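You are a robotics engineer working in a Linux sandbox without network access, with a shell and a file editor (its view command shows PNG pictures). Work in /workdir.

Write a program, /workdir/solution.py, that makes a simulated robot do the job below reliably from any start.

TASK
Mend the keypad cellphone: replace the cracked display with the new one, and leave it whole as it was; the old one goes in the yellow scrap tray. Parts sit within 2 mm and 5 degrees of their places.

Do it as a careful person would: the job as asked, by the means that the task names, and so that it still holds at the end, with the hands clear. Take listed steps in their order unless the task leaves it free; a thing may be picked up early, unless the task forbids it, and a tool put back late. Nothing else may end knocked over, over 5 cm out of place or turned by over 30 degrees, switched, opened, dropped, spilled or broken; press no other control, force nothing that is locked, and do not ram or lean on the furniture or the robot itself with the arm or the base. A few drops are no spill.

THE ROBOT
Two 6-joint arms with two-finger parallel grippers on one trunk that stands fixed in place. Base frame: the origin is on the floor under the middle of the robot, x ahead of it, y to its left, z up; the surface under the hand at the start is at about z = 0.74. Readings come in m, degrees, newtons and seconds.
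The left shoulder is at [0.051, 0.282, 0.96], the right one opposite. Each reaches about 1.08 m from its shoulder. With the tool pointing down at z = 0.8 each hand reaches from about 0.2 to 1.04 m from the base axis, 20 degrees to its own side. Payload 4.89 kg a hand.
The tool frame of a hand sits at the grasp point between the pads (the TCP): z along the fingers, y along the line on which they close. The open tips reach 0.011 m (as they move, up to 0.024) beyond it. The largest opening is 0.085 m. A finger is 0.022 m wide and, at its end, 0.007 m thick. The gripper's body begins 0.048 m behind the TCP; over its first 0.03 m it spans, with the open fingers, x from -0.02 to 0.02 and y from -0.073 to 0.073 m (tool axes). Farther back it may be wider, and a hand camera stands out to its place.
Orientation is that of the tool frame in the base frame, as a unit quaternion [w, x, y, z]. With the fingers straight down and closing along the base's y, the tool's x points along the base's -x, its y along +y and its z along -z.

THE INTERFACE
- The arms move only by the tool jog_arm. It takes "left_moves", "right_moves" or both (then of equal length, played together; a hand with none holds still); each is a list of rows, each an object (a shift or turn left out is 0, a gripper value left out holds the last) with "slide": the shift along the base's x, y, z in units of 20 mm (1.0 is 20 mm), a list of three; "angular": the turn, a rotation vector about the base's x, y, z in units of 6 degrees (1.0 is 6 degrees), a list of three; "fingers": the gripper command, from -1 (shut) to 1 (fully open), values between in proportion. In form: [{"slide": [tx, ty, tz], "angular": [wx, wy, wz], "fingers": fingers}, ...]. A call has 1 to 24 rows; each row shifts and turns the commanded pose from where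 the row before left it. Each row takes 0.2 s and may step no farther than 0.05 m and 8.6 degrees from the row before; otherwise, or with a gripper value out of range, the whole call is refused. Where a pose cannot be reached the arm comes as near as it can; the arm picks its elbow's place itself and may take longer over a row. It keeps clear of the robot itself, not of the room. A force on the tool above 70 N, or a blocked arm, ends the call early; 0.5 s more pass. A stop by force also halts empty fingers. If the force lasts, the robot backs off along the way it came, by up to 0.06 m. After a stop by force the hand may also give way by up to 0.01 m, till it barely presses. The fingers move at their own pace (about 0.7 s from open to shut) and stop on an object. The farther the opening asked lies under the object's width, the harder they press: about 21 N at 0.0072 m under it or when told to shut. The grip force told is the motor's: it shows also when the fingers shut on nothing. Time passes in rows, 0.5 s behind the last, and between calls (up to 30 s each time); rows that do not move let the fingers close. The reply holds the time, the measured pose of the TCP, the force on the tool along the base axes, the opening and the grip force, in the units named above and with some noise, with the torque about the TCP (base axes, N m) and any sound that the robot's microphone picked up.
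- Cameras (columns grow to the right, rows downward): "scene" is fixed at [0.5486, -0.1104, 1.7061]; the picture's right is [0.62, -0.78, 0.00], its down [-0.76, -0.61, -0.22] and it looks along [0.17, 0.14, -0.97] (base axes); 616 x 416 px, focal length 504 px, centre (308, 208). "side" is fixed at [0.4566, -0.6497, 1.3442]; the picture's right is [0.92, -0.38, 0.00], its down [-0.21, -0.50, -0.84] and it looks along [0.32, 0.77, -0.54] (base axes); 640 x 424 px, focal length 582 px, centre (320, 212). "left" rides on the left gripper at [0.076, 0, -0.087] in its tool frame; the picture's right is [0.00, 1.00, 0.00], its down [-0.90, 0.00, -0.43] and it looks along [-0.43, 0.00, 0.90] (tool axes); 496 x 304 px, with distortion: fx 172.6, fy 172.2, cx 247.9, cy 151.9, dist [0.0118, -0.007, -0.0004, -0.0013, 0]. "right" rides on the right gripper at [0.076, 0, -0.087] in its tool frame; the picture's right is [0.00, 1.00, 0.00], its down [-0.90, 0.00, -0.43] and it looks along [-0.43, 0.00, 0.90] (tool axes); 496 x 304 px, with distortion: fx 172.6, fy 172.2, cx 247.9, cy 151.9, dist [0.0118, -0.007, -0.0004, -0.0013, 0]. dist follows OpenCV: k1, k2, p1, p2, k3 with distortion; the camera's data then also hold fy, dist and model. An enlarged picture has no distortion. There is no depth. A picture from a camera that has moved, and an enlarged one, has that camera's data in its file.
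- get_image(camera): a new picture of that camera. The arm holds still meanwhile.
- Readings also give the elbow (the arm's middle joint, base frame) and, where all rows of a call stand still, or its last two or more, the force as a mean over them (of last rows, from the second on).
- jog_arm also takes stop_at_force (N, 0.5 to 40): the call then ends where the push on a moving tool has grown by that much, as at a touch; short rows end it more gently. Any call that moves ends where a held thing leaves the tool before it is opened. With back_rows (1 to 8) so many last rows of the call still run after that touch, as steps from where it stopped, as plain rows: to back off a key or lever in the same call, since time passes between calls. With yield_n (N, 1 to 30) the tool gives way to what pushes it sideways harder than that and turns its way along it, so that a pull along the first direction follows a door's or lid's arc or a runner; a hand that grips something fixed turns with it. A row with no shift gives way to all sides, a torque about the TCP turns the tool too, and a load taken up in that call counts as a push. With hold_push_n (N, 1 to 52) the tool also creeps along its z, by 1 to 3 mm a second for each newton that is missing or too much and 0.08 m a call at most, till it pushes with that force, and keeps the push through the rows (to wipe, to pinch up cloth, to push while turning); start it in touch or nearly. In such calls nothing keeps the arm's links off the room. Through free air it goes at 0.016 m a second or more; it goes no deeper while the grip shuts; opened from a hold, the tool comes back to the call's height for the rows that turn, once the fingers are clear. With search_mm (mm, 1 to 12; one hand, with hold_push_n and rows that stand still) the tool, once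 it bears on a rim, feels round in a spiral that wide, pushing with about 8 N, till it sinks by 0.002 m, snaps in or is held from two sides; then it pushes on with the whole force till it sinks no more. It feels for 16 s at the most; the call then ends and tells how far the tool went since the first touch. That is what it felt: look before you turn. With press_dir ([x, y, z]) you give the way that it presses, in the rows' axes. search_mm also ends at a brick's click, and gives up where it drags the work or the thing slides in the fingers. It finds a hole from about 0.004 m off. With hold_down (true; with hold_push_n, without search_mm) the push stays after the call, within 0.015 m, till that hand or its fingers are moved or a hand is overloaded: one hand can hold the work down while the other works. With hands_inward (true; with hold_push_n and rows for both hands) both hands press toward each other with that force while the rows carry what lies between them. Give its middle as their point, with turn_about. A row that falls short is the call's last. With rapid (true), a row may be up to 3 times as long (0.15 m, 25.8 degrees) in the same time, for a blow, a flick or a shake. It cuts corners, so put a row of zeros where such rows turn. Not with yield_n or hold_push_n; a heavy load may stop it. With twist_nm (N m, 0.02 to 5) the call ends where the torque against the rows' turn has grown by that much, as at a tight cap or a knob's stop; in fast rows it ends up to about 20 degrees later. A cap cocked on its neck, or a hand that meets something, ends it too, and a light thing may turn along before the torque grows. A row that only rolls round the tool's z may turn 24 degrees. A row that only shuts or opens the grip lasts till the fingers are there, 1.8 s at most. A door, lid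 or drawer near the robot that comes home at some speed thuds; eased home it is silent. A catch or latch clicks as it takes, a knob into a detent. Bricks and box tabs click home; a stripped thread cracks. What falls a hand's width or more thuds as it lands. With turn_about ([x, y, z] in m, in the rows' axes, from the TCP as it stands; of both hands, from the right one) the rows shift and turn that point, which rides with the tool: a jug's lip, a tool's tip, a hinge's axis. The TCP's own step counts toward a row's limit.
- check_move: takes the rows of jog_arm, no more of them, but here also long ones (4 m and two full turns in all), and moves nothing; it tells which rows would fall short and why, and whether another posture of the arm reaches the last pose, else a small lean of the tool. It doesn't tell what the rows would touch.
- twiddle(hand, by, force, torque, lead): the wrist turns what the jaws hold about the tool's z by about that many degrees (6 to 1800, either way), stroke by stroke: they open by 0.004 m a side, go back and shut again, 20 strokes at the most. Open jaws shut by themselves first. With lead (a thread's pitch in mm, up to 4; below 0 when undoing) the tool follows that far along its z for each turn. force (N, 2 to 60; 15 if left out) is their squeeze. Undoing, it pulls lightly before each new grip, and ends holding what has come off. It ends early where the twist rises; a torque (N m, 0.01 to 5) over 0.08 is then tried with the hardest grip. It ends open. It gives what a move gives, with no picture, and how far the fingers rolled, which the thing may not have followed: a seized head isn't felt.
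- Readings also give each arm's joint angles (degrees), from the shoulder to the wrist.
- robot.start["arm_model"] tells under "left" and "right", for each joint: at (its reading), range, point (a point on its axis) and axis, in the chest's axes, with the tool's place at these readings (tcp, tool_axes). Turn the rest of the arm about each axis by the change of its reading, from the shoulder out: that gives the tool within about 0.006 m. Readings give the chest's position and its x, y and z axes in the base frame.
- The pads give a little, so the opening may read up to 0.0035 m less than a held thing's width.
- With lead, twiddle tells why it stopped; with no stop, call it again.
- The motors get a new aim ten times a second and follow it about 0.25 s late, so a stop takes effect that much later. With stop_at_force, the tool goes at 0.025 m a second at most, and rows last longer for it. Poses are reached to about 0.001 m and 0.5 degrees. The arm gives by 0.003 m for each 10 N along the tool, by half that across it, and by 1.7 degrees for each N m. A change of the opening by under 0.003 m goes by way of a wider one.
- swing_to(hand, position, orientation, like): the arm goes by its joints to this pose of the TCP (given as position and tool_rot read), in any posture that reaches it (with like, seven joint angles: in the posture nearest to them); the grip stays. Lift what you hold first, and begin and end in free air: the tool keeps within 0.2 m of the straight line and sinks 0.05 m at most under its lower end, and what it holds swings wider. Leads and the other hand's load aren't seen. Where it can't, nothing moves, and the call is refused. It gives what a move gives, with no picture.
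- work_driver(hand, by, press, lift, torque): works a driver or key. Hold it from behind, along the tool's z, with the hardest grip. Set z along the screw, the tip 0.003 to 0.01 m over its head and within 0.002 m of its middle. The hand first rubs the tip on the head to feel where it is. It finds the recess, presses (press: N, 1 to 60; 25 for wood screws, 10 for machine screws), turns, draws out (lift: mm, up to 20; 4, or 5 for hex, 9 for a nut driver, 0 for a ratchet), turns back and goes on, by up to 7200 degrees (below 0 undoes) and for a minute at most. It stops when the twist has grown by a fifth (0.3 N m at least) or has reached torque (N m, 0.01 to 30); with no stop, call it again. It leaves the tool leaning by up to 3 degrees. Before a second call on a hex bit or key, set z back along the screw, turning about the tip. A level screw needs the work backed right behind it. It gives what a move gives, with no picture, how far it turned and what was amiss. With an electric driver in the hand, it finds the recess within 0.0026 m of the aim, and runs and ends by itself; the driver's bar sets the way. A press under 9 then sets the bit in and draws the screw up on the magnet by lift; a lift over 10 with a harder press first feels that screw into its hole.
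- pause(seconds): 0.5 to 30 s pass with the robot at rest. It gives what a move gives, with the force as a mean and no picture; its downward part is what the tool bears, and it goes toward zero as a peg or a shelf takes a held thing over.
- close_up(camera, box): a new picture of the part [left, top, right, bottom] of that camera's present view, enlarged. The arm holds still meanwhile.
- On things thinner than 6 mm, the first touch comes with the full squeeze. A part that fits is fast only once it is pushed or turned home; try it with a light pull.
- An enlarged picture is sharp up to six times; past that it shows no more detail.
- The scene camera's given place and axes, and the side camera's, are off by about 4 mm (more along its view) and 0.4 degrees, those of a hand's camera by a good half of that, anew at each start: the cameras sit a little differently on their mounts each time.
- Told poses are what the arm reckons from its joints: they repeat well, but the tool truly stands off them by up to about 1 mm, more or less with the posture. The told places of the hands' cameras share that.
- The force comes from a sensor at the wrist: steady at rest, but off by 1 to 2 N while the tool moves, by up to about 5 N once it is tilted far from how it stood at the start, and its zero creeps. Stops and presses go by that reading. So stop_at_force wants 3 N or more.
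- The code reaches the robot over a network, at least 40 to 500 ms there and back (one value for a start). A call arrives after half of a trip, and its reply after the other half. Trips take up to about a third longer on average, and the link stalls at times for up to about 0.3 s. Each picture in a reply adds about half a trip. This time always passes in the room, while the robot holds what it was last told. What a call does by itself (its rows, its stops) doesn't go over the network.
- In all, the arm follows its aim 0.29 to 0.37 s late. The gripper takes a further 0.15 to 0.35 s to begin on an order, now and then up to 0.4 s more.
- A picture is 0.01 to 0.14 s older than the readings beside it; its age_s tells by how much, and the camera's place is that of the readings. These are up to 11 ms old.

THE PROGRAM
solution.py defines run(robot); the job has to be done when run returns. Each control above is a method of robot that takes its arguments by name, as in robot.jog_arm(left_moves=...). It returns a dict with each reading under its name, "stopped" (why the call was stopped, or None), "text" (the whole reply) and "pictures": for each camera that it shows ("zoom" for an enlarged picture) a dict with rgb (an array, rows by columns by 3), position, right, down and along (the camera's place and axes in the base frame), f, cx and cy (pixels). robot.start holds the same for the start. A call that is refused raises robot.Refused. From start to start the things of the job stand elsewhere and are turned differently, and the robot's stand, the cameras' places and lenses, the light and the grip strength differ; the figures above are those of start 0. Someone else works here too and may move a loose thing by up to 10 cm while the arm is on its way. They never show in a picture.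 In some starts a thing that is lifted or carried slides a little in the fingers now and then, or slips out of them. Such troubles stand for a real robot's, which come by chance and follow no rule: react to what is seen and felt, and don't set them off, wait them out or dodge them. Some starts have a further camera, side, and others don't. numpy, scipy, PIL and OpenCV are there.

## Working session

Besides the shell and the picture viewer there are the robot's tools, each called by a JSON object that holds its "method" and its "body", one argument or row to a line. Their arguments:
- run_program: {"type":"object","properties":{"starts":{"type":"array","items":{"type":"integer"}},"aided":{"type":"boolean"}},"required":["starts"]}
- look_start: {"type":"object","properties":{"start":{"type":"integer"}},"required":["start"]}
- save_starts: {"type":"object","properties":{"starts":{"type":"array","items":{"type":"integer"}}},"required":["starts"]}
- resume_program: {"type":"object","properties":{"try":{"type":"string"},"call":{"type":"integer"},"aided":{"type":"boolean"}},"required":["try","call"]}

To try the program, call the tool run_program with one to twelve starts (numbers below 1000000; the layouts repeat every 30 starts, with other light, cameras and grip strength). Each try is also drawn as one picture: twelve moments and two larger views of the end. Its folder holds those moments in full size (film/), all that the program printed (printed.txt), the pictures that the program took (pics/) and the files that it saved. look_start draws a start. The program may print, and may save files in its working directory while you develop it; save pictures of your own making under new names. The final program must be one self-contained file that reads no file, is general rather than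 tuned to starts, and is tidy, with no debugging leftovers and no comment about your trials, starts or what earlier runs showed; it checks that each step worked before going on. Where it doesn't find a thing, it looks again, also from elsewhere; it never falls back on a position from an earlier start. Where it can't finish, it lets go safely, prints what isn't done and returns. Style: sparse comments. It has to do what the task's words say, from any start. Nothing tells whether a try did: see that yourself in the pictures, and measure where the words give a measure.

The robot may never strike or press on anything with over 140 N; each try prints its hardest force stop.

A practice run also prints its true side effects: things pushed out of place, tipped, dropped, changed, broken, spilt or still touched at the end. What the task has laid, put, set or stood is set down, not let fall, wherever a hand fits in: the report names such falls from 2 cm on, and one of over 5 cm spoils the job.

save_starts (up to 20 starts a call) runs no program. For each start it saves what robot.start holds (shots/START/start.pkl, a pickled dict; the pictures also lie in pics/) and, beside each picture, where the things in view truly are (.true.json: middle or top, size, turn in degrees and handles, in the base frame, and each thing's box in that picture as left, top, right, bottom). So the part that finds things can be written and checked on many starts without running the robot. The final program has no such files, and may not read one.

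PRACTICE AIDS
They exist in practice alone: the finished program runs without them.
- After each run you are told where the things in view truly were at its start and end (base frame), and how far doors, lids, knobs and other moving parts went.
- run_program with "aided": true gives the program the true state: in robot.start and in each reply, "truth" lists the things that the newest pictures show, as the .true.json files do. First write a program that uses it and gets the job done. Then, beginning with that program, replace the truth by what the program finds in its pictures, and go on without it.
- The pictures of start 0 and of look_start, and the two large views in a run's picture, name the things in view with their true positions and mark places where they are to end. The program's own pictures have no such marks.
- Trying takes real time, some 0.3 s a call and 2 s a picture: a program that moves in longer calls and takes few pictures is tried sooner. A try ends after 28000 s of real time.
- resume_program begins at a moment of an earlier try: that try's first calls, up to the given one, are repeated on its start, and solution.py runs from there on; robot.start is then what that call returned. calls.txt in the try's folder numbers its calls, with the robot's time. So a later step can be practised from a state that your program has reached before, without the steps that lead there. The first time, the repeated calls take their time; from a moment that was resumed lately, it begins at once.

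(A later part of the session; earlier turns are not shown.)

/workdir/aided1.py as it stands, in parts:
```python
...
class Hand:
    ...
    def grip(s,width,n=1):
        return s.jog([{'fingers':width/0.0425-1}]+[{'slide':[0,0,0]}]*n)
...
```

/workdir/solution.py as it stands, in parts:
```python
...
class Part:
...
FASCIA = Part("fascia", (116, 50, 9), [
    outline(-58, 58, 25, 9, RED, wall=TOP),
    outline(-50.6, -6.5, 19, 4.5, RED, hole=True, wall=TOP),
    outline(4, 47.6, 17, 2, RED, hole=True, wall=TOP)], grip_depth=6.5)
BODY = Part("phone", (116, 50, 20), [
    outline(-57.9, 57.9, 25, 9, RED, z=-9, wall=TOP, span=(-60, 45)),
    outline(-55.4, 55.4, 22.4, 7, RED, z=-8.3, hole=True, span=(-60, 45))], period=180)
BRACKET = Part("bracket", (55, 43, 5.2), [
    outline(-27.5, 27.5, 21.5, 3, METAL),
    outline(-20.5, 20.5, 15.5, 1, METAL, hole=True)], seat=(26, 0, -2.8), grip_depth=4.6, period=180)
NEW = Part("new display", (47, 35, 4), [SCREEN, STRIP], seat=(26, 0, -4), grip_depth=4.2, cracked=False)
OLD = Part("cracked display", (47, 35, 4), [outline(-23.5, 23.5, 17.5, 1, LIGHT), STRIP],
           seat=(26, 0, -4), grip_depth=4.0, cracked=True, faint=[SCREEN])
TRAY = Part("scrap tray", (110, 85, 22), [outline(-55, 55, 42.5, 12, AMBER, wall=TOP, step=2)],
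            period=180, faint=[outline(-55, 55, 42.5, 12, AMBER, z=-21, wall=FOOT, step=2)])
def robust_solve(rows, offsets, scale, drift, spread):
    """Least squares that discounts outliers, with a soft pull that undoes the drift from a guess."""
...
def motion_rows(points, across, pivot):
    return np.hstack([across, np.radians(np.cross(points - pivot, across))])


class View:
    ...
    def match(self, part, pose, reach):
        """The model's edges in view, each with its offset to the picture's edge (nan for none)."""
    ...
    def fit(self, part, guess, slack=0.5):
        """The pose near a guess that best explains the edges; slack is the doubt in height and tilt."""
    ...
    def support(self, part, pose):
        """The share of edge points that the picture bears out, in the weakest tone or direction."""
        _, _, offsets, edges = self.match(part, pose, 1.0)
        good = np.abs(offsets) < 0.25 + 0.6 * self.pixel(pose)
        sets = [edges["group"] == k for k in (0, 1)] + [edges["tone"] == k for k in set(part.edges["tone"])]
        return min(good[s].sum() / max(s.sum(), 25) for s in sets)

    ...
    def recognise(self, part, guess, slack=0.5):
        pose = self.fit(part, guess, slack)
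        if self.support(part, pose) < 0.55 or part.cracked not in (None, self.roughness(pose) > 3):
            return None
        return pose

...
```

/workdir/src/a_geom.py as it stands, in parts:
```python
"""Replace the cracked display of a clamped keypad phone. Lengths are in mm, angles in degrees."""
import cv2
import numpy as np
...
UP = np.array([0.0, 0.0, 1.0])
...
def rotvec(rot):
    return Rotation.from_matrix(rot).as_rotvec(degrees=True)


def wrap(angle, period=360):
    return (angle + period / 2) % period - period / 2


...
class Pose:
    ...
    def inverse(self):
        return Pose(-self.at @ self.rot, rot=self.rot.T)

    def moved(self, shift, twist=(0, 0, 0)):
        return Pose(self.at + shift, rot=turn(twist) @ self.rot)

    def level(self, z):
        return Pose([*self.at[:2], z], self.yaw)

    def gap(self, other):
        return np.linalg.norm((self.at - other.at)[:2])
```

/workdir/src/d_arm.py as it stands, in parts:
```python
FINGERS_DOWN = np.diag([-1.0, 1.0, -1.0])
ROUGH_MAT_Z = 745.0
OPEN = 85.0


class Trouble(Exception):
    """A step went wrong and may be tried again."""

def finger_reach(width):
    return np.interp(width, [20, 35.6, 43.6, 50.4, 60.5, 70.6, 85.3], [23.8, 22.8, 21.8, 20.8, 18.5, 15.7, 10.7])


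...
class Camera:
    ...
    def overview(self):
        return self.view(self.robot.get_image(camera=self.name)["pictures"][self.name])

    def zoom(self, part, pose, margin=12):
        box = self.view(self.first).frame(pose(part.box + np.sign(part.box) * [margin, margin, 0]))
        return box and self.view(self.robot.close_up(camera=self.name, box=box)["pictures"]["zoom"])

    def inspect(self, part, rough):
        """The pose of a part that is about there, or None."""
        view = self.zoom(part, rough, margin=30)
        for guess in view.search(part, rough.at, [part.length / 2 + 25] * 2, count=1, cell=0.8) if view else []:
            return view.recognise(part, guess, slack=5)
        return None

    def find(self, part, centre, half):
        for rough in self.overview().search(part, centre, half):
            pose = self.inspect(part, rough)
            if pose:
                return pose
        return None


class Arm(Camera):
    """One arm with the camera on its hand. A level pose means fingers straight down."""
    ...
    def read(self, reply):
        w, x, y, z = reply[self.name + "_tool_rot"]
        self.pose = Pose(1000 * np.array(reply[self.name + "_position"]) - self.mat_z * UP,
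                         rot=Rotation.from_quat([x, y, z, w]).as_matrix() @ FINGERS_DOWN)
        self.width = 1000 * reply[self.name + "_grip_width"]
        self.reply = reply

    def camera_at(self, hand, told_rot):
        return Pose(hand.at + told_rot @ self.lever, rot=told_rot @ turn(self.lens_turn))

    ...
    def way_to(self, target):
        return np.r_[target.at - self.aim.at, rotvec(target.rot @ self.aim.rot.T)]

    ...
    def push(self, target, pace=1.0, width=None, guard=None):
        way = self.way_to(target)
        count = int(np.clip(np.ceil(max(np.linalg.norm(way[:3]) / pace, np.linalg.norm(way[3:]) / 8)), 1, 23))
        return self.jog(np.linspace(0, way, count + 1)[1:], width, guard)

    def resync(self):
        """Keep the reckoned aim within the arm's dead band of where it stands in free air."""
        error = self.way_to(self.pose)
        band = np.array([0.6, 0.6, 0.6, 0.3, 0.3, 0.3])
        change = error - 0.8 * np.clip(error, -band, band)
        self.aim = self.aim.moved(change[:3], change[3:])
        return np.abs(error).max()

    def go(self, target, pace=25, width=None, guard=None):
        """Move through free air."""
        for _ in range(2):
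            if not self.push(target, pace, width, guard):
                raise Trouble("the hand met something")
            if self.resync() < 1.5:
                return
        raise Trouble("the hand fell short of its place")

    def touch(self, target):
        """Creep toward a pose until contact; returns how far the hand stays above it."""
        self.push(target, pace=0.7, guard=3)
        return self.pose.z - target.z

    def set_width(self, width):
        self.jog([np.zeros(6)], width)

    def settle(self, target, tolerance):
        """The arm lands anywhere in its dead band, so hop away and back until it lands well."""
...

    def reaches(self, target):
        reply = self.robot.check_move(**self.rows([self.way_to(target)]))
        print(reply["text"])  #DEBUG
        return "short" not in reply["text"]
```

```bash
cd /workdir && python3 - <<'E'
s=open('src/d_arm.py').read()
s=s[:s.index('    def reaches')]+'''    def reaches(self, target):
        return "fall short" not in self.robot.check_move(**self.rows([self.way_to(target)]))["text"]

    def rise(self, z):
        if self.pose.z < z - 2:
            self.go(self.aim.moved((z - self.aim.z) * UP), pace=8)

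    def stand_aside(self):
        self.rise(230)
        self.go(Pose([450, 550 * self.sign, 300]), pace=35)

    def feel_mat(self, spot):
        width = 35
        self.go(spot.level(HOVER), width=width)
        self.go(spot.level(finger_reach(width) + 9), pace=4, guard=6)
        if self.touch(spot.level(finger_reach(width) - 7)) < 1:
            raise Trouble("the mat was not felt")
        error = self.pose.z - finger_reach(self.width)
        self.mat_z += error
        self.aim, self.pose = self.aim.moved(-error * UP), self.pose.moved(-error * UP)
        self.rise(HOVER)

    def calibrate(self, part, pose):
        """Find how the camera sits on the hand from several views of a part; returns the part's pose."""
        views = []
        for ahead, z, yaw in ((20, SURVEY, 0), (0, HOVER, 70), (0, HOVER, -70), (40, HOVER, 0), (0, HOVER, 0)):
            self.go(pose.level(0) * Pose([ahead, 0, z], yaw), width=OPEN)
            views.append(self.zoom(part, pose, margin=18))
        before, mount = (self.lever, self.lens_turn), np.zeros(6)
        spread = np.array([5, 5, 5, 0.3, 0.3, 0.3, 10, 10, 1e-3, 0.2, 0.2, 10])
        for reach in (7, 6, 5, 4, 3, 2, 1.5, 1, 1, 0.8):
            rows, offsets = [], []
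            for view in views:
                points, across, offset, _ = view.match(part, pose, reach)
                lens = motion_rows(points, across, view.camera.at) @ np.kron(np.eye(2), view.camera.rot)
                rows.append(np.hstack([-lens, motion_rows(points, across, pose.at)])[np.isfinite(offset)])
                offsets.append(offset[np.isfinite(offset)])
            drift = np.r_[mount, 0, 0, 0, rotvec(pose.rot @ pose.level(0).rot.T)]
            step = robust_solve(np.vstack(rows), np.concatenate(offsets), reach / 4, drift, spread)
            mount, pose = mount + step[:6], pose.moved(step[6:9], step[9:])
            self.lever, self.lens_turn = before[0] + mount[:3], before[1] + mount[3:]
            for view in views:
                view.camera = self.camera_at(view.hand, view.told_rot)
        log("calibrated", mount, pose, [round(view.support(part, pose), 2) for view in views], self.mat_z)  #DEBUG
        if min(view.support(part, pose) for view in views) < 0.4:
            self.lever, self.lens_turn = before
            raise Trouble("the views of the phone disagree")
        self.calibrated = True
        return pose.level(pose.z)
'''
s=s.replace('OPEN = 85.0\n','OPEN = 85.0\nHOVER, SURVEY = 72.0, 160.0\n')
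open('src/d_arm.py','w').write(s)
E
cat > src/e_job.py <<'E'


PHONE_TOP = 36.0
CARRY = 43.0
ATTEMPTS = 6


class Repair:
    def __init__(self, robot):
        self.arms = [Arm(robot, "left"), Arm(robot, "right")]
        self.fixed = [Camera(robot, name) for name in ("scene", "side") if name in robot.start["pictures"]]
        self.arm = self.taken_from = None
        self.places = {}
        self.snapped = True

    @property
    def phone(self):
        return self.places[BODY].level(PHONE_TOP)

    def seat(self, part):
        return self.phone * part.seat

    # Looking

    def hover(self, pose, ahead=0.0):
        """Bring the hand, or what it holds, over a pose at a height that clears the work."""
        arm, over = self.arm, pose.level(0) * Pose([ahead, 0, 0])
        if arm.held:
            arm.go(over.level(CARRY + arm.held.height) * arm.grip.inverse(), pace=12)
        else:
            arm.rise(HOVER)
            arm.go(over.level(HOVER), width=OPEN)

    def survey_posts(self):
        for shift in ((0, 0, 0), (10, 110, 0), (10, -110, 0), (-70, 0, 0)):
            post = Pose(self.phone.at + shift)
            if not self.arm.reaches(post.level(SURVEY)):
                continue
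            if self.arm.held:
                self.hover(post)
            else:
                self.arm.rise(HOVER)
                self.arm.go(post.level(SURVEY), width=OPEN)
            yield self.arm

    def scan(self, part):
        heights = {BODY: [PHONE_TOP], TRAY: [TRAY.height]}.get(part, [part.height + 5, PHONE_TOP - 2])
        for camera in itertools.chain(self.survey_posts(), self.fixed):
            for z in heights:
                pose = camera.find(part, self.phone.level(z).at, (190, 360))
                if pose:
                    return self.note(part, pose)
        raise Trouble(f"the {part.name} is not to be seen")

    def note(self, part, pose):
        if part.period == 180 and abs(wrap(pose.yaw - self.places.get(part, self.phone).yaw)) > 90:
            pose = pose * Pose(yaw=180)
        self.places[part] = pose
        return pose

    def locate(self, part, slack=0.5):
        """Look closely where a part should be, and search the bench if it is not there."""
        guess = self.phone if part is BODY else self.places.get(part) or self.scan(part)
        for _ in range(4):
            ahead = 42 if part is BODY else 0
            self.engage(guess * Pose([ahead, 0, 0]))
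            self.hover(guess, ahead)
            pose = self.arm.zoom(part, guess).recognise(part, guess, slack) or self.arm.inspect(part, guess)
            if pose and pose.gap(guess) < 4 and abs(wrap(pose.yaw - guess.yaw)) < 4:
                return self.note(part, pose)
            guess = self.note(part, pose) if pose else self.scan(part)
        raise Trouble(f"the {part.name} can't be made out")

    def free_spots(self, part):
        for arm in self.survey_posts():
            spots = [s for s in arm.overview().free_spots(part, self.phone) if self.in_reach(s)]
            if spots:
                return spots
        raise Trouble(f"there is no room for the {part.name}")

    def check_grip(self):
        """See how the held part lies in the fingers."""
        arm, part = self.arm, self.arm.held
        arm.held = None
        view = arm.zoom(part, arm.pose * arm.grip)
        arm.held = part
        for slid, pitch in itertools.product((0, 8, -8), (0, 12, -12)):
            pose = view.recognise(part, arm.pose * arm.grip.moved([slid, 0, 0], [0, pitch, 0]), slack=1 + abs(pitch))
            if pose:
                arm.grip = arm.pose.inverse() * pose
                return
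        raise Trouble(f"the {part.name} can't be made out in the fingers")

    def on_phone(self, part):
        offset = (self.phone.inverse() * self.places[part]).at
        return abs(offset[0]) < 70 and abs(offset[1]) < 25 + part.width / 2

    def seated(self, part):
        error = self.seat(part).inverse() * self.places[part]
        log("seat error", part.name, error)  #DEBUG
        return np.linalg.norm(error.at[:2]) < 1.3 and error.z < 1.0 and max(abs(error.yaw), error.tilt) < 1.8

    # Handling

    def in_reach(self, pose):
        return self.arm.reaches(pose.level(HOVER).moved([8, -8 * self.arm.sign, 0]))

    def engage(self, *poses):
        """Change arms if the one at work can't reach these poses."""
        if all(map(self.in_reach, poses)):
            return
        if self.arm.held or not self.arm.calibrated:
            raise Trouble("the place is out of reach")
        self.arm.stand_aside()
        self.arm = self.arms[self.arm is self.arms[0]]
        self.prepare_arm()

    def prepare_arm(self):
        model = FASCIA if self.snapped else BODY
        self.arm.go(self.phone.level(SURVEY), pace=35, width=OPEN)
        self.places[BODY] = self.locate(model, slack=5)
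        if not self.arm.calibrated:
            self.arm.feel_mat(self.free_spots(BRACKET)[0])
            self.places[BODY] = self.places[model] = self.arm.calibrate(model, self.phone)

    def pick(self, part, destination):
        self.engage(self.places.get(part) or self.scan(part), destination)
        pose = self.locate(part)
        arm, flat = self.arm, pose.level(pose.z) if pose.tilt < 4 else pose
        grasp = flat * Pose((finger_reach(part.width) - part.grip_depth) * UP)
        above = grasp * Pose((part.grip_depth + 2.5) * UP)
        arm.set_width(part.width + 6)
        arm.go(above, pace=4, guard=6)
        arm.settle(above, (0.7, 0.3, 1, 1, 1, 0.3))
        if arm.touch(grasp) > 1.2 and arm.touch(grasp) > 1.2:
            raise Trouble(f"the fingers don't get down beside the {part.name}")
        arm.set_width(part.width - 10)
        arm.held, arm.grip, self.taken_from = part, arm.pose.inverse() * pose, pose
        self.snapped = False
        if not arm.push(arm.aim.moved(7 * UP), guard=30):
            arm.held = None
            arm.set_width(part.width + 6)
            raise Trouble(f"the {part.name} is stuck")
        arm.rise(CARRY + part.height - arm.grip.z)

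    def lower(self, place, clearance, tolerance=None):
        """Lower the held part until it touches; returns how far it stays above its place."""
        arm = self.arm
        hand = place * arm.grip.inverse()
        above = hand.moved(clearance * UP)
        arm.go(above, pace=3, guard=5)
        if tolerance:
            arm.settle(above, tolerance)
        return arm.touch(hand.moved(-5 * UP)) - 5

    def release(self):
        arm, part = self.arm, self.arm.held
        self.places[part], arm.held = arm.pose * arm.grip, None
        arm.set_width(part.width + 6)
        arm.push(arm.aim.moved(8 * UP), pace=2)
        arm.rise(HOVER)

    def lay(self, place):
        self.hover(place)
        self.check_grip()
        height = self.lower(place, 5)
        if height < -4:
            self.arm.touch(self.arm.aim.moved(-12 * UP))
        self.release()

    def recover(self):
        """Put a held part back where it was taken, and get the hand clear."""
        arm = self.arm
        if arm.held:
            with contextlib.suppress(Trouble):
                arm.rise(HOVER)
                self.hover(self.taken_from)
                self.lower(self.taken_from, 8)
        if arm.held:
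            self.release()
        arm.rise(HOVER)

    # Steps

    def find_phone(self):
        sightings = (camera.find(FASCIA, (650, 0, PHONE_TOP), (400, 500)) for camera in self.fixed + self.arms)
        pose = next(filter(None, sightings), None)
        if not pose:
            for arm in self.arms:
                arm.stand_aside()
            raise Trouble("the phone is not to be seen")
        self.places[BODY] = self.places[FASCIA] = pose.level(PHONE_TOP)
        self.arm, idle = self.arms if pose.at[1] > 50 else self.arms[::-1]
        idle.stand_aside()
        self.prepare_arm()

    def expect_inside(self, part):
        if part not in self.places:
            self.locate(BODY)
            self.places[part] = self.seat(part)

    def take_off(self, part):
        self.expect_inside(part)
        spot = self.free_spots(part)[0]
        self.pick(part, spot)
        self.lay(spot)
        self.locate(part)
        if self.on_phone(part):
            raise Trouble(f"the {part.name} is still on the phone")

    def scrap(self, part):
        self.expect_inside(part)
        tray = self.scan(TRAY)
        self.pick(part, tray)
        tray = self.locate(TRAY, slack=2)
        self.lay(tray.level(tray.z - 18 + part.height))
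        offset = (tray.inverse() * self.locate(part)).at
        if abs(offset[0]) > 35 or abs(offset[1]) > 25 or offset[2] > -5:
            raise Trouble(f"the {part.name} is not in the tray")

    def put_on(self, part):
        self.pick(part, self.phone * Pose([42, 0, 0]))
        arm = self.arm
        for shift in ((0, 0, 0), (0, 0, 0), (0.5, 0, 0), (-0.5, 0, 0)):
            self.locate(BODY)
            self.hover(self.seat(part))
            self.check_grip()
            height = self.lower(self.seat(part) * Pose(shift), 4.5, (0.2, 0.2, 1, 1, 1, 20 / part.length))
            log("height", part.name, height)  #DEBUG
            if height < 1.0:
                break
            arm.rise(CARRY + part.height - arm.grip.z)
        if part is FASCIA:
            arm.push(arm.aim.moved(-4 * UP))
            arm.push(arm.aim.moved(3.5 * UP))
        self.release()
        self.places[part] = self.seat(part)
        self.locate(part, slack=3)
        if not self.seated(part):
            raise Trouble(f"the {part.name} does not sit in its place")

    def persist(self, step, *parts):
        for _ in range(ATTEMPTS):
            try:
                step(*parts)
                return True
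            except Trouble as trouble:
                print(f"Trouble: {trouble}.")
                with contextlib.suppress(Trouble):
                    self.recover()
        return False


def run(robot):
    job = Repair(robot)
    steps = [("find the phone", job.find_phone),
             ("take the fascia off", job.take_off, FASCIA),
             ("take the bracket off", job.take_off, BRACKET),
             ("put the cracked display in the tray", job.scrap, OLD),
             ("fit the new display", job.put_on, NEW),
             ("refit the bracket", job.put_on, BRACKET),
             ("refit the fascia", job.put_on, FASCIA)]
    while steps and job.persist(*steps[0][1:]):
        steps.pop(0)
    if job.arm:
        job.arm.rise(230)
    print("Not done: " + "; ".join(step[0] for step in steps) + "." if steps else "The phone is mended.")
E
sed -i 's/^import cv2$/import contextlib\nimport itertools\n\nimport cv2/' src/a_geom.py
cat > src/z_debug.py <<'E'


import builtins, pickle, functools, os
np.set_printoptions(precision=2, suppress=True, linewidth=220)
LOG = open("log.txt", "w")
STATE = dict(depth=0, call=0, views=[], truth={})
Pose.__repr__ = lambda s: "<%s r%s>" % (s.at, rotvec(s.rot))
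Part.__repr__ = lambda s: s.name
def log(*a): builtins.print("%4d" % STATE["call"], " " * STATE["depth"], *a, file=LOG, flush=True)
def print(*a): builtins.print("[%d]" % STATE["call"], *a); log("PRINT", *a)
def traced(cls, *names):
    for name in names:
        def make(f, name):
            def g(self, *a, **k):
                log(name, *a); STATE["depth"] += 1
                try: r = f(self, *a, **k)
                finally: STATE["depth"] -= 1
                if r is not None: log(name, "->", r)
                if name in ("check_grip", "pick"): log("grip", self.arm.grip)
                return r
            return g
        if hasattr(cls, name): setattr(cls, name, make(getattr(cls, name), name))
traced(Repair, "scan", "locate", "free_spots", "check_grip", "prepare_arm", "pick", "lower", "release", "lay", "recover", "find_phone", "take_off", "scrap", "put_on", "ease_in", "review", "press_home")
traced(Arm, "settle", "feel_mat")
_init, _rec = View.__init__, View.recognise
def init(self, picture, camera, blockers=()):
    _init(self, picture, camera, blockers); self.raw = picture["rgb"]; self.args = (picture, blockers)
def rec(self, part, guess, slack=0.5):
    r = _rec(self, part, guess, slack); p = r or self.fit(part, guess, slack)
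    STATE["views"].append(dict(call=STATE["call"], part=part.name, pic=self.args[0], blockers=self.args[1], cam=(self.camera.at, self.camera.rot), guess=(guess.at, guess.rot), pose=(p.at, p.rot), slack=slack, ok=bool(r)))
    log("view", len(STATE["views"]) - 1, part.name, "OK" if r else "NO", "support %.2f" % self.support(part, p), p)
    return r
View.__init__, View.recognise = init, rec
class Spy:
    def __init__(s, robot): s.r, s.start, s.Refused = robot, robot.start, robot.Refused; s.truth(robot.start)
    def truth(s, r):
        for t in r.get("truth", []):
            if "centre" not in t or "cloth" in t["name"] or "leaflet" in t["name"]: continue
            now = (t["centre"], t["yaw"] + 90, t["tilt"])
            if STATE["truth"].get(t["name"]) != now: log("TRUE", t["name"], *now)
            STATE["truth"][t["name"]] = now
    def __getattr__(s, name):
        def f(**k):
            r = getattr(s.r, name)(**k); STATE["call"] += 1
            if name == "jog_arm":
                h = "left" if "left_moves" in k else "right"; w, x, y, z = r[h + "_tool_rot"]
                extra = [l[:150] for l in r["text"].split("\n") if not l.startswith(("left_", "right_", "chest", "clock", "left joints", "right joints"))]
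                log("   .", h[0], r["clock"], np.array(r[h + "_position"]) * 1000, rotvec(Rotation.from_quat([x, y, z, w]).as_matrix() @ FINGERS_DOWN), "f", r[h + "_force"], "w", r[h + "_grip_width"], r[h + "_finger_force"], *extra)
            s.truth(r)
            return r
        return f
_run = run
def run(robot):
    try: _run(Spy(robot))
    finally: pickle.dump(STATE["views"], open("views.pkl", "wb"))
E
cat > build.py <<'E'
import sys
s=''.join(open(f'src/{n}.py').read() for n in ('a_geom','b_parts','c_vision','d_arm','e_job'))
if 'final' in sys.argv: s=''.join(l for l in s.splitlines(True) if '#DEBUG' not in l)
else: s+=open('src/z_debug.py').read()+''.join(open(f).read() for f in sys.argv[1:])
open('solution.py','w').write(s);compile(s,'solution.py','exec');print(len(s.splitlines()),'lines')
E
python3 build.py
```

```text
774 lines
```

{"method": "run_program", "body": {
  "starts": [1,13],
  "aided": true
}}

```text
start 1: the program ran to its end; ended at 39 s after 21 calls; force stops 0; side effects: none; picture: runs/017_start1/film.png
truly, at the start (base frame, m): keypad middle [0.727, 0.025, 0.778], turned -90.0 degrees; new display middle [0.72, 0.145, 0.756], turned -90.0 degrees; display bracket middle [0.781, 0.025, 0.777], turned -90.0 degrees; phone fascia middle [0.755, 0.025, 0.777], turned -90.0 degrees; cracked display middle [0.781, 0.025, 0.776], turned -90.0 degrees; scrap top [0.755, -0.178, 0.75], turned -90.0 degrees; yellow scrap tray middle [0.755, -0.178, 0.757], turned -90.0 degrees; pink polishing cloth middle [0.74, -0.394, 0.758], its own corners [[0.743, -0.475, 0.741], [0.679, -0.381, 0.741], [0.708, -0.283, 0.752], [0.785, -0.447, 0.741]], 38% lying open; yellow screen cloth middle [0.734, 0.471, 0.76], its own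 corners [[0.772, 0.464, 0.741], [0.722, 0.553, 0.741], [0.692, 0.41, 0.745], [0.742, 0.353, 0.742]], 22% lying open; clamped keypad phone middle [0.763, 0.025, 0.761], turned -90.0 degrees; grey repair mat middle [0.765, 0.025, 0.747], turned -90.0 degrees
truly, at the end (base frame, m): keypad middle [0.727, 0.025, 0.778], turned -90.0 degrees; new display middle [0.72, 0.145, 0.756], turned -90.0 degrees; display bracket middle [0.781, 0.025, 0.777], turned -90.0 degrees; phone fascia middle [0.755, 0.025, 0.777], turned -90.0 degrees; cracked display middle [0.781, 0.025, 0.776], turned -90.0 degrees; scrap top [0.755, -0.178, 0.75], turned -90.0 degrees; yellow scrap tray middle [0.755, -0.178, 0.757], turned -90.0 degrees; pink polishing cloth middle [0.74, -0.394, 0.758], its own corners [[0.743, -0.475, 0.741], [0.679, -0.381, 0.741], [0.708, -0.283, 0.752], [0.785, -0.447, 0.741]], 38% lying open; clamped keypad phone middle [0.763, 0.025, 0.761], turned -90.0 degrees; yellow screen cloth middle [0.734, 0.471, 0.76], its own corners [[0.772, 0.464, 0.741], [0.722, 0.553, 0.741], [0.692, 0.41, 0.745], [0.742, 0.353, 0.742]], 22% lying open; grey repair mat middle [0.765, 0.025, 0.747], turned -90.0 degrees
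[3] Trouble: the hand met something.
[7] Trouble: the hand met something.
[11] Trouble: the hand fell short of its place.
[14] Trouble: the hand met something.
[18] Trouble: the hand fell short of its place.
[21] Trouble: the hand met something.
[21] Not done: find the phone; take the fascia off; take the bracket off; put the cracked display in the tray; fit the new display; refit the bracket; refit the fascia.

start 13: the program ran to its end; ended at 39 s after 19 calls; force stops 0; side effects: none; picture: runs/017_start13/film.png
truly, at the start (base frame, m): keypad middle [0.577, 0.025, 0.778], turned -90.0 degrees; new display middle [0.57, 0.145, 0.756], turned -90.0 degrees; display bracket middle [0.631, 0.025, 0.777], turned -90.0 degrees; phone fascia middle [0.605, 0.025, 0.777], turned -90.0 degrees; cracked display middle [0.631, 0.025, 0.776], turned -90.0 degrees; scrap top [0.605, -0.178, 0.75], turned -90.0 degrees; pink polishing cloth middle [0.59, -0.394, 0.758], its own corners [[0.593, -0.475, 0.741], [0.529, -0.381, 0.741], [0.558, -0.283, 0.752], [0.635, -0.447, 0.741]], 38% lying open; yellow scrap tray middle [0.605, -0.178, 0.757], turned -90.0 degrees; clamped keypad phone middle [0.613, 0.025, 0.761], turned -90.0 degrees; grey repair mat middle [0.615, 0.025, 0.747], turned -90.0 degrees; yellow screen cloth middle [0.584, 0.471, 0.76], its own corners [[0.622, 0.464, 0.741], [0.572, 0.553, 0.741], [0.542, 0.41, 0.745], [0.592, 0.353, 0.742]], 22% lying open; purple lens cloth middle [0.793, -0.46, 0.754], its own corners [[0.819, -0.426, 0.741], [0.78, -0.346, 0.741], [0.655, -0.45, 0.757], [0.773, -0.511, 0.741]], 44% lying open
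truly, at the end (base frame, m): keypad middle [0.577, 0.025, 0.778], turned -90.0 degrees; new display middle [0.57, 0.145, 0.756], turned -90.0 degrees; display bracket middle [0.631, 0.025, 0.777], turned -90.0 degrees; phone fascia middle [0.605, 0.025, 0.777], turned -90.0 degrees; cracked display middle [0.631, 0.025, 0.776], turned -90.0 degrees; scrap top [0.605, -0.178, 0.75], turned -90.0 degrees; pink polishing cloth middle [0.59, -0.394, 0.758], its own corners [[0.593, -0.475, 0.741], [0.529, -0.381, 0.741], [0.558, -0.283, 0.752], [0.635, -0.447, 0.741]], 38% lying open; yellow scrap tray middle [0.605, -0.178, 0.757], turned -90.0 degrees; yellow screen cloth middle [0.584, 0.471, 0.76], its own corners [[0.622, 0.464, 0.741], [0.572, 0.553, 0.741], [0.542, 0.41, 0.745], [0.592, 0.353, 0.742]], 22% lying open; clamped keypad phone middle [0.613, 0.025, 0.761], turned -90.0 degrees; purple lens cloth middle [0.793, -0.46, 0.754], its own corners [[0.819, -0.426, 0.741], [0.78, -0.346, 0.741], [0.655, -0.45, 0.757], [0.773, -0.511, 0.741]], 44% lying open; grey repair mat middle [0.615, 0.025, 0.747], turned -90.0 degrees
[3] Trouble: the hand met something.
[6] Trouble: the hand met something.
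[9] Trouble: the hand met something.
[13] Trouble: the hand met something.
[16] Trouble: the hand met something.
[19] Trouble: the hand met something.
[19] Not done: find the phone; take the fascia off; take the bracket off; put the cracked display in the tray; fit the new display; refit the bracket; refit the fascia.
```

```bash
cd /workdir && cut -c1-330 runs/017_start1/log.txt | grep -v TRUE | head -30;  cut -c1-330 runs/017_start13/log.txt | grep -v TRUE | head -12
```

```text
   0  find_phone
   2   view 0 fascia OK support 1.00 <[752.    18.31  38.93] r[ 0.06  0.57 -0.34]>
   3      . l 7.7 [ 452.6  542.4 1045.7] [-0.46 -0.23  0.  ] f [-0.7, -0.3, 0.0] w 0.0851 0.0 the left forearm leant on something, up to 25 N stops so far: 1 stopped in row 11 (left hand): the arm was blocked (forearm on something outside); the commanded pose is now the measured one
   3  PRINT Trouble: the hand met something.
   3  recover
   3  find_phone
   5   view 1 fascia OK support 1.00 <[751.98  18.3   38.96] r[ 0.09  0.57 -0.34]>
   6      . l 12.0 [ 451.8  544.9 1045.3] [-0.34 -0.11 -0.46] f [-0.5, 0.1, 0.0] w 0.0851 0.2 the left forearm leant on something, up to 67 N hardest press of base, trunk or arm so far: 67 N stops so far: 1
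   7      . l 13.7 [ 450.5  533.7 1044.7] [-0.23 -0.11 -0.57] f [0.5, 0.0, 0.1] w 0.0851 0.0 the left forearm leant on something, up to 94 N hardest press of base, trunk or arm so far: 94 N stops so far: 2 stopped in row 2 (left hand): the arm was blocked (forearm on something outside); the commanded pose is now the measured one
   7  PRINT Trouble: the hand met something.
   7  recover
   7  find_phone
   9   view 2 fascia OK support 1.00 <[751.99  18.3   38.95] r[ 0.09  0.56 -0.34]>
  10      . l 18.4 [ 448.   542.7 1045.3] [ 0.    0.   -0.11] f [-0.6, -0.8, 0.3] w 0.0851 0.1 hardest press of base, trunk or arm so far: 94 N stops so far: 2
  11      . l 19.5 [ 448.5  545.7 1045.3] [ 0.    0.   -0.34] f [-0.3, -0.6, 0.1] w 0.0851 0.0 the left forearm leant on something, up to 53 N hardest press of base, trunk or arm so far: 94 N stops so far: 2
  11  PRINT Trouble: the hand fell short of its place.
  11  recover
  11  find_phone
  13   view 3 fascia OK support 1.00 <[751.99  18.3   38.95] r[ 0.1   0.57 -0.34]>
  14      . l 25.7 [ 450.   536.3 1044.6] [ 0.    0.   -0.11] f [0.0, 0.6, 0.0] w 0.0851 0.0 the left forearm leant on something, up to 79 N hardest press of base, trunk or arm so far: 94 N stops so far: 3 stopped in row 2 (left hand): the arm was blocked (forearm on something outside); the commanded pose is now the measured one
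  14  PRINT Trouble: the hand met something.
  14  recover
  14  find_phone
  16   view 4 fascia OK support 1.00 <[751.98  18.3   38.97] r[ 0.07  0.58 -0.34]>
  17      . l 30.6 [ 451.8  543.9 1044.9] [ 0.    0.   -0.11] f [-0.6, -0.6, 0.1] w 0.0851 0.1 the left forearm leant on something, up to 6 N hardest press of base, trunk or arm so far: 94 N stops so far: 3
  18      . l 31.7 [ 451.8  545.2 1044.5] [ 0.    0.11 -0.34] f [-0.5, -0.3, -0.6] w 0.0851 0.0 the left forearm leant on something, up to 49 N hardest press of base, trunk or arm so far: 94 N stops so far: 3
  18  PRINT Trouble: the hand fell short of its place.
  18  recover
  18  find_phone
  20   view 5 fascia OK support 1.00 <[752.    18.3   38.91] r[ 0.1   0.56 -0.34]>
   0  find_phone
   2   view 0 fascia OK support 1.00 <[607.31  28.47  40.1 ] r[ 1.93 -0.96 -0.23]>
   3      . l 8.0 [ 451.   530.3 1045.3] [-0.46  0.   -0.11] f [0.0, 0.1, 0.0] w 0.0851 0.0 the left forearm leant on something, up to 34 N stops so far: 1 stopped in row 11 (left hand): the arm was blocked (forearm on something outside); the commanded pose is now the measured one
   3  PRINT Trouble: the hand met something.
   3  recover
   3  find_phone
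   5   view 1 fascia OK support 1.00 <[607.31  28.47  40.08] r[ 2.02 -0.98 -0.23]>
   6      . l 12.8 [ 448.4  542.  1044.7] [-0.57 -0.11 -0.23] f [0.0, 0.0, 0.2] w 0.0851 0.1 the left forearm leant on something, up to 26 N stops so far: 2 stopped in row 2 (left hand): the arm was blocked (forearm on something outside); the commanded pose is now the measured one
   6  PRINT Trouble: the hand met something.
   6  recover
   6  find_phone
   8   view 2 fascia OK support 1.00 <[607.32  28.46  40.14] r[ 2.02 -1.   -0.23]>
```

View /workdir/runs/017_start1/film.png

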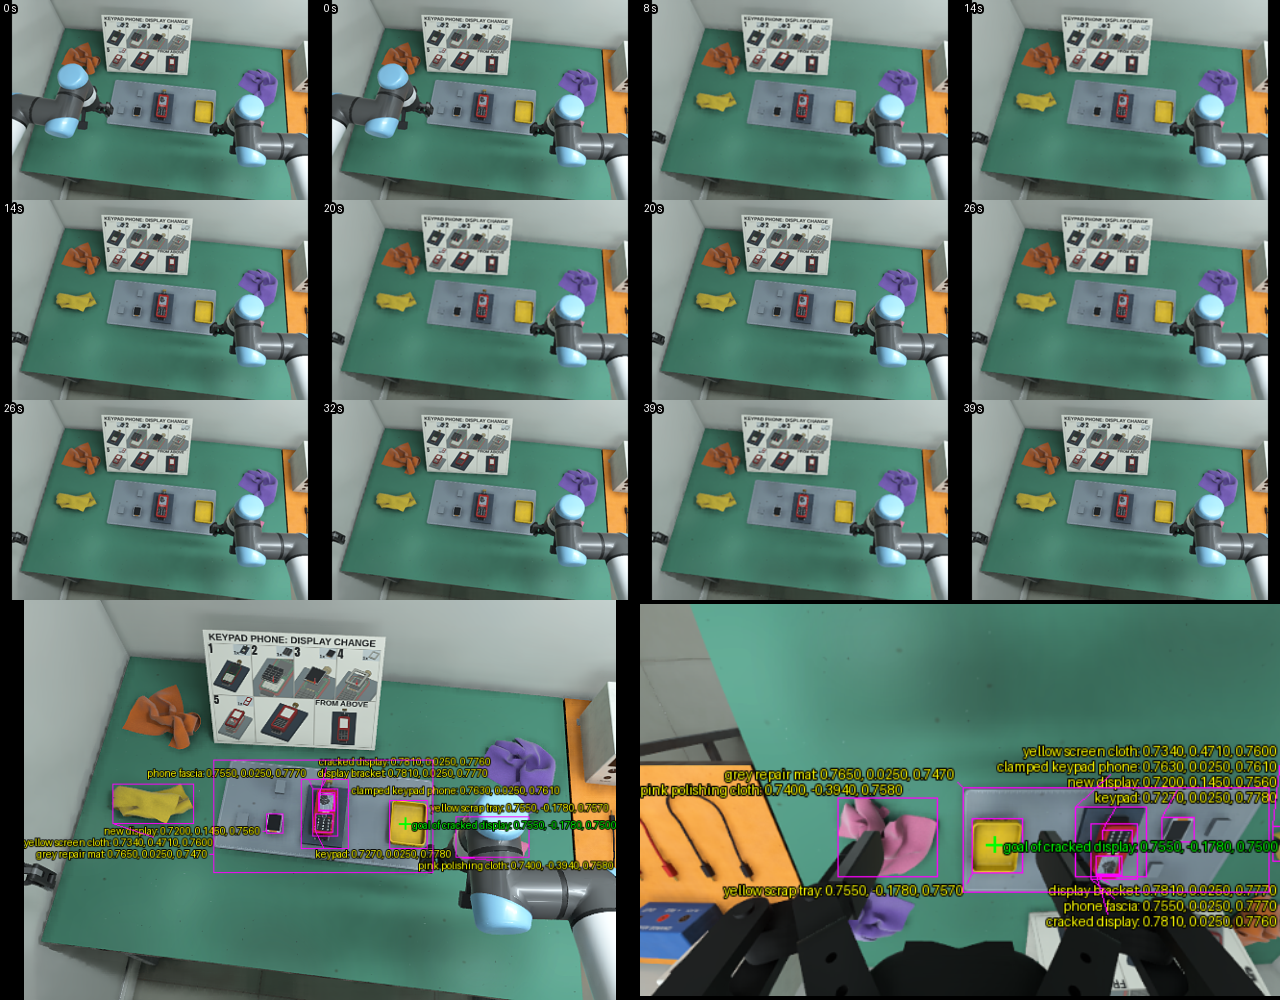

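```bash
cd /workdir && python3 - <<'E'
s=open('src/d_arm.py').read()
s=s.replace('''def finger_reach''','''class Blocked(Exception):
    """The arm ran into something, so the move must not be repeated."""


def finger_reach''',1)
s=s.replace('''        for _ in range(2):
            if not self.push(target, pace, width, guard):
                raise Trouble("the hand met something")
            if self.resync() < 1.5:
                return
''','''        origin = self.pose
        for _ in range(2):
            arrived = self.push(target, pace, width, guard)
            if "leant on" in self.reply["text"] or not (arrived or guard):
                self.push(self.aim.moved(np.clip(origin.at - self.pose.at, -15, 15)), pace=5)
                raise Blocked("the arm was blocked")
            if not arrived:
                raise Trouble("the hand met something on its way down")
            if self.resync() < 1.5:
                return
''')
s=s.replace("Pose([450, 550 * self.sign, 300])","Pose([380, 300 * self.sign, 300])")
open('src/d_arm.py','w').write(s)
s=open('src/e_job.py').read()
s=s.replace('''            except Trouble as trouble:
                print(f"Trouble: {trouble}.")
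                with contextlib.suppress(Trouble):
                    self.recover()
''','''            except (Trouble, Blocked) as trouble:
                print(f"Trouble: {trouble}.")
                with contextlib.suppress(Trouble, Blocked):
                    self.recover()
                if isinstance(trouble, Blocked):
                    break
''')
open('src/e_job.py','w').write(s)
E
python3 build.py
```

```text
785 lines
```

{"method": "run_program", "body": {
  "starts": [1,13],
  "aided": true
}}

```text
start 1: the program ran to its end; ended at 353 s after 317 calls; force stops 0; side effects: none; picture: runs/018_start1/film.png
truly, at the start (base frame, m): keypad middle [0.727, 0.025, 0.778], turned -90.0 degrees; new display middle [0.72, 0.145, 0.756], turned -90.0 degrees; display bracket middle [0.781, 0.025, 0.777], turned -90.0 degrees; phone fascia middle [0.755, 0.025, 0.777], turned -90.0 degrees; cracked display middle [0.781, 0.025, 0.776], turned -90.0 degrees; scrap top [0.755, -0.178, 0.75], turned -90.0 degrees; yellow scrap tray middle [0.755, -0.178, 0.757], turned -90.0 degrees; pink polishing cloth middle [0.74, -0.394, 0.758], its own corners [[0.743, -0.475, 0.741], [0.679, -0.381, 0.741], [0.708, -0.283, 0.752], [0.785, -0.447, 0.741]], 38% lying open; yellow screen cloth middle [0.734, 0.471, 0.76], its own corners [[0.772, 0.464, 0.741], [0.722, 0.553, 0.741], [0.692, 0.41, 0.745], [0.742, 0.353, 0.742]], 22% lying open; clamped keypad phone middle [0.763, 0.025, 0.761], turned -90.0 degrees; grey repair mat middle [0.765, 0.025, 0.747], turned -90.0 degrees
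truly, at the end (base frame, m): keypad middle [0.726, 0.025, 0.778], turned -90.0 degrees; new display middle [0.781, 0.025, 0.776], turned -90.0 degrees; display bracket middle [0.781, 0.025, 0.777], turned -89.0 degrees; phone fascia middle [0.755, 0.025, 0.777], turned -90.0 degrees; cracked display middle [0.757, -0.178, 0.752], turned -90.0 degrees; scrap top [0.755, -0.178, 0.75], turned -90.0 degrees; clamped keypad phone middle [0.762, 0.025, 0.761], turned -90.0 degrees; grey repair mat middle [0.765, 0.025, 0.747], turned -90.0 degrees; yellow scrap tray middle [0.755, -0.178, 0.757], turned -90.0 degrees; display change leaflet middle [1.037, 0.133, 0.873], turned -86.0 degrees
[89] Trouble: the bracket is not in the fingers.
[150] Trouble: the bracket can't be made out.
[317] The phone is mended.

start 13: the program ran to its end; ended at 341 s after 248 calls; force stops 0; side effects: none; picture: runs/018_start13/film.png
truly, at the start (base frame, m): keypad middle [0.577, 0.025, 0.778], turned -90.0 degrees; new display middle [0.57, 0.145, 0.756], turned -90.0 degrees; display bracket middle [0.631, 0.025, 0.777], turned -90.0 degrees; phone fascia middle [0.605, 0.025, 0.777], turned -90.0 degrees; cracked display middle [0.631, 0.025, 0.776], turned -90.0 degrees; scrap top [0.605, -0.178, 0.75], turned -90.0 degrees; pink polishing cloth middle [0.59, -0.394, 0.758], its own corners [[0.593, -0.475, 0.741], [0.529, -0.381, 0.741], [0.558, -0.283, 0.752], [0.635, -0.447, 0.741]], 38% lying open; yellow scrap tray middle [0.605, -0.178, 0.757], turned -90.0 degrees; clamped keypad phone middle [0.613, 0.025, 0.761], turned -90.0 degrees; grey repair mat middle [0.615, 0.025, 0.747], turned -90.0 degrees; yellow screen cloth middle [0.584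, 0.471, 0.76], its own corners [[0.622, 0.464, 0.741], [0.572, 0.553, 0.741], [0.542, 0.41, 0.745], [0.592, 0.353, 0.742]], 22% lying open; purple lens cloth middle [0.793, -0.46, 0.754], its own corners [[0.819, -0.426, 0.741], [0.78, -0.346, 0.741], [0.655, -0.45, 0.757], [0.773, -0.511, 0.741]], 44% lying open
truly, at the end (base frame, m): keypad middle [0.577, 0.025, 0.778], turned -90.0 degrees; new display middle [0.631, 0.025, 0.776], turned -90.0 degrees; display bracket middle [0.631, 0.025, 0.777], turned -90.0 degrees; phone fascia middle [0.605, 0.025, 0.777], turned -90.0 degrees; cracked display middle [0.608, -0.178, 0.752], turned -90.0 degrees; scrap top [0.605, -0.178, 0.75], turned -90.0 degrees; clamped keypad phone middle [0.613, 0.025, 0.761], turned -90.0 degrees; grey repair mat middle [0.615, 0.025, 0.747], turned -90.0 degrees; yellow scrap tray middle [0.605, -0.178, 0.757], turned -90.0 degrees; display change leaflet middle [0.887, -0.011, 0.873], turned -96.0 degrees; yellow screen cloth middle [0.584, 0.471, 0.76], its own corners [[0.622, 0.464, 0.741], [0.572, 0.553, 0.741], [0.542, 0.41, 0.745], [0.592, 0.353, 0.742]], 22% lying open
[248] The phone is mended.
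```

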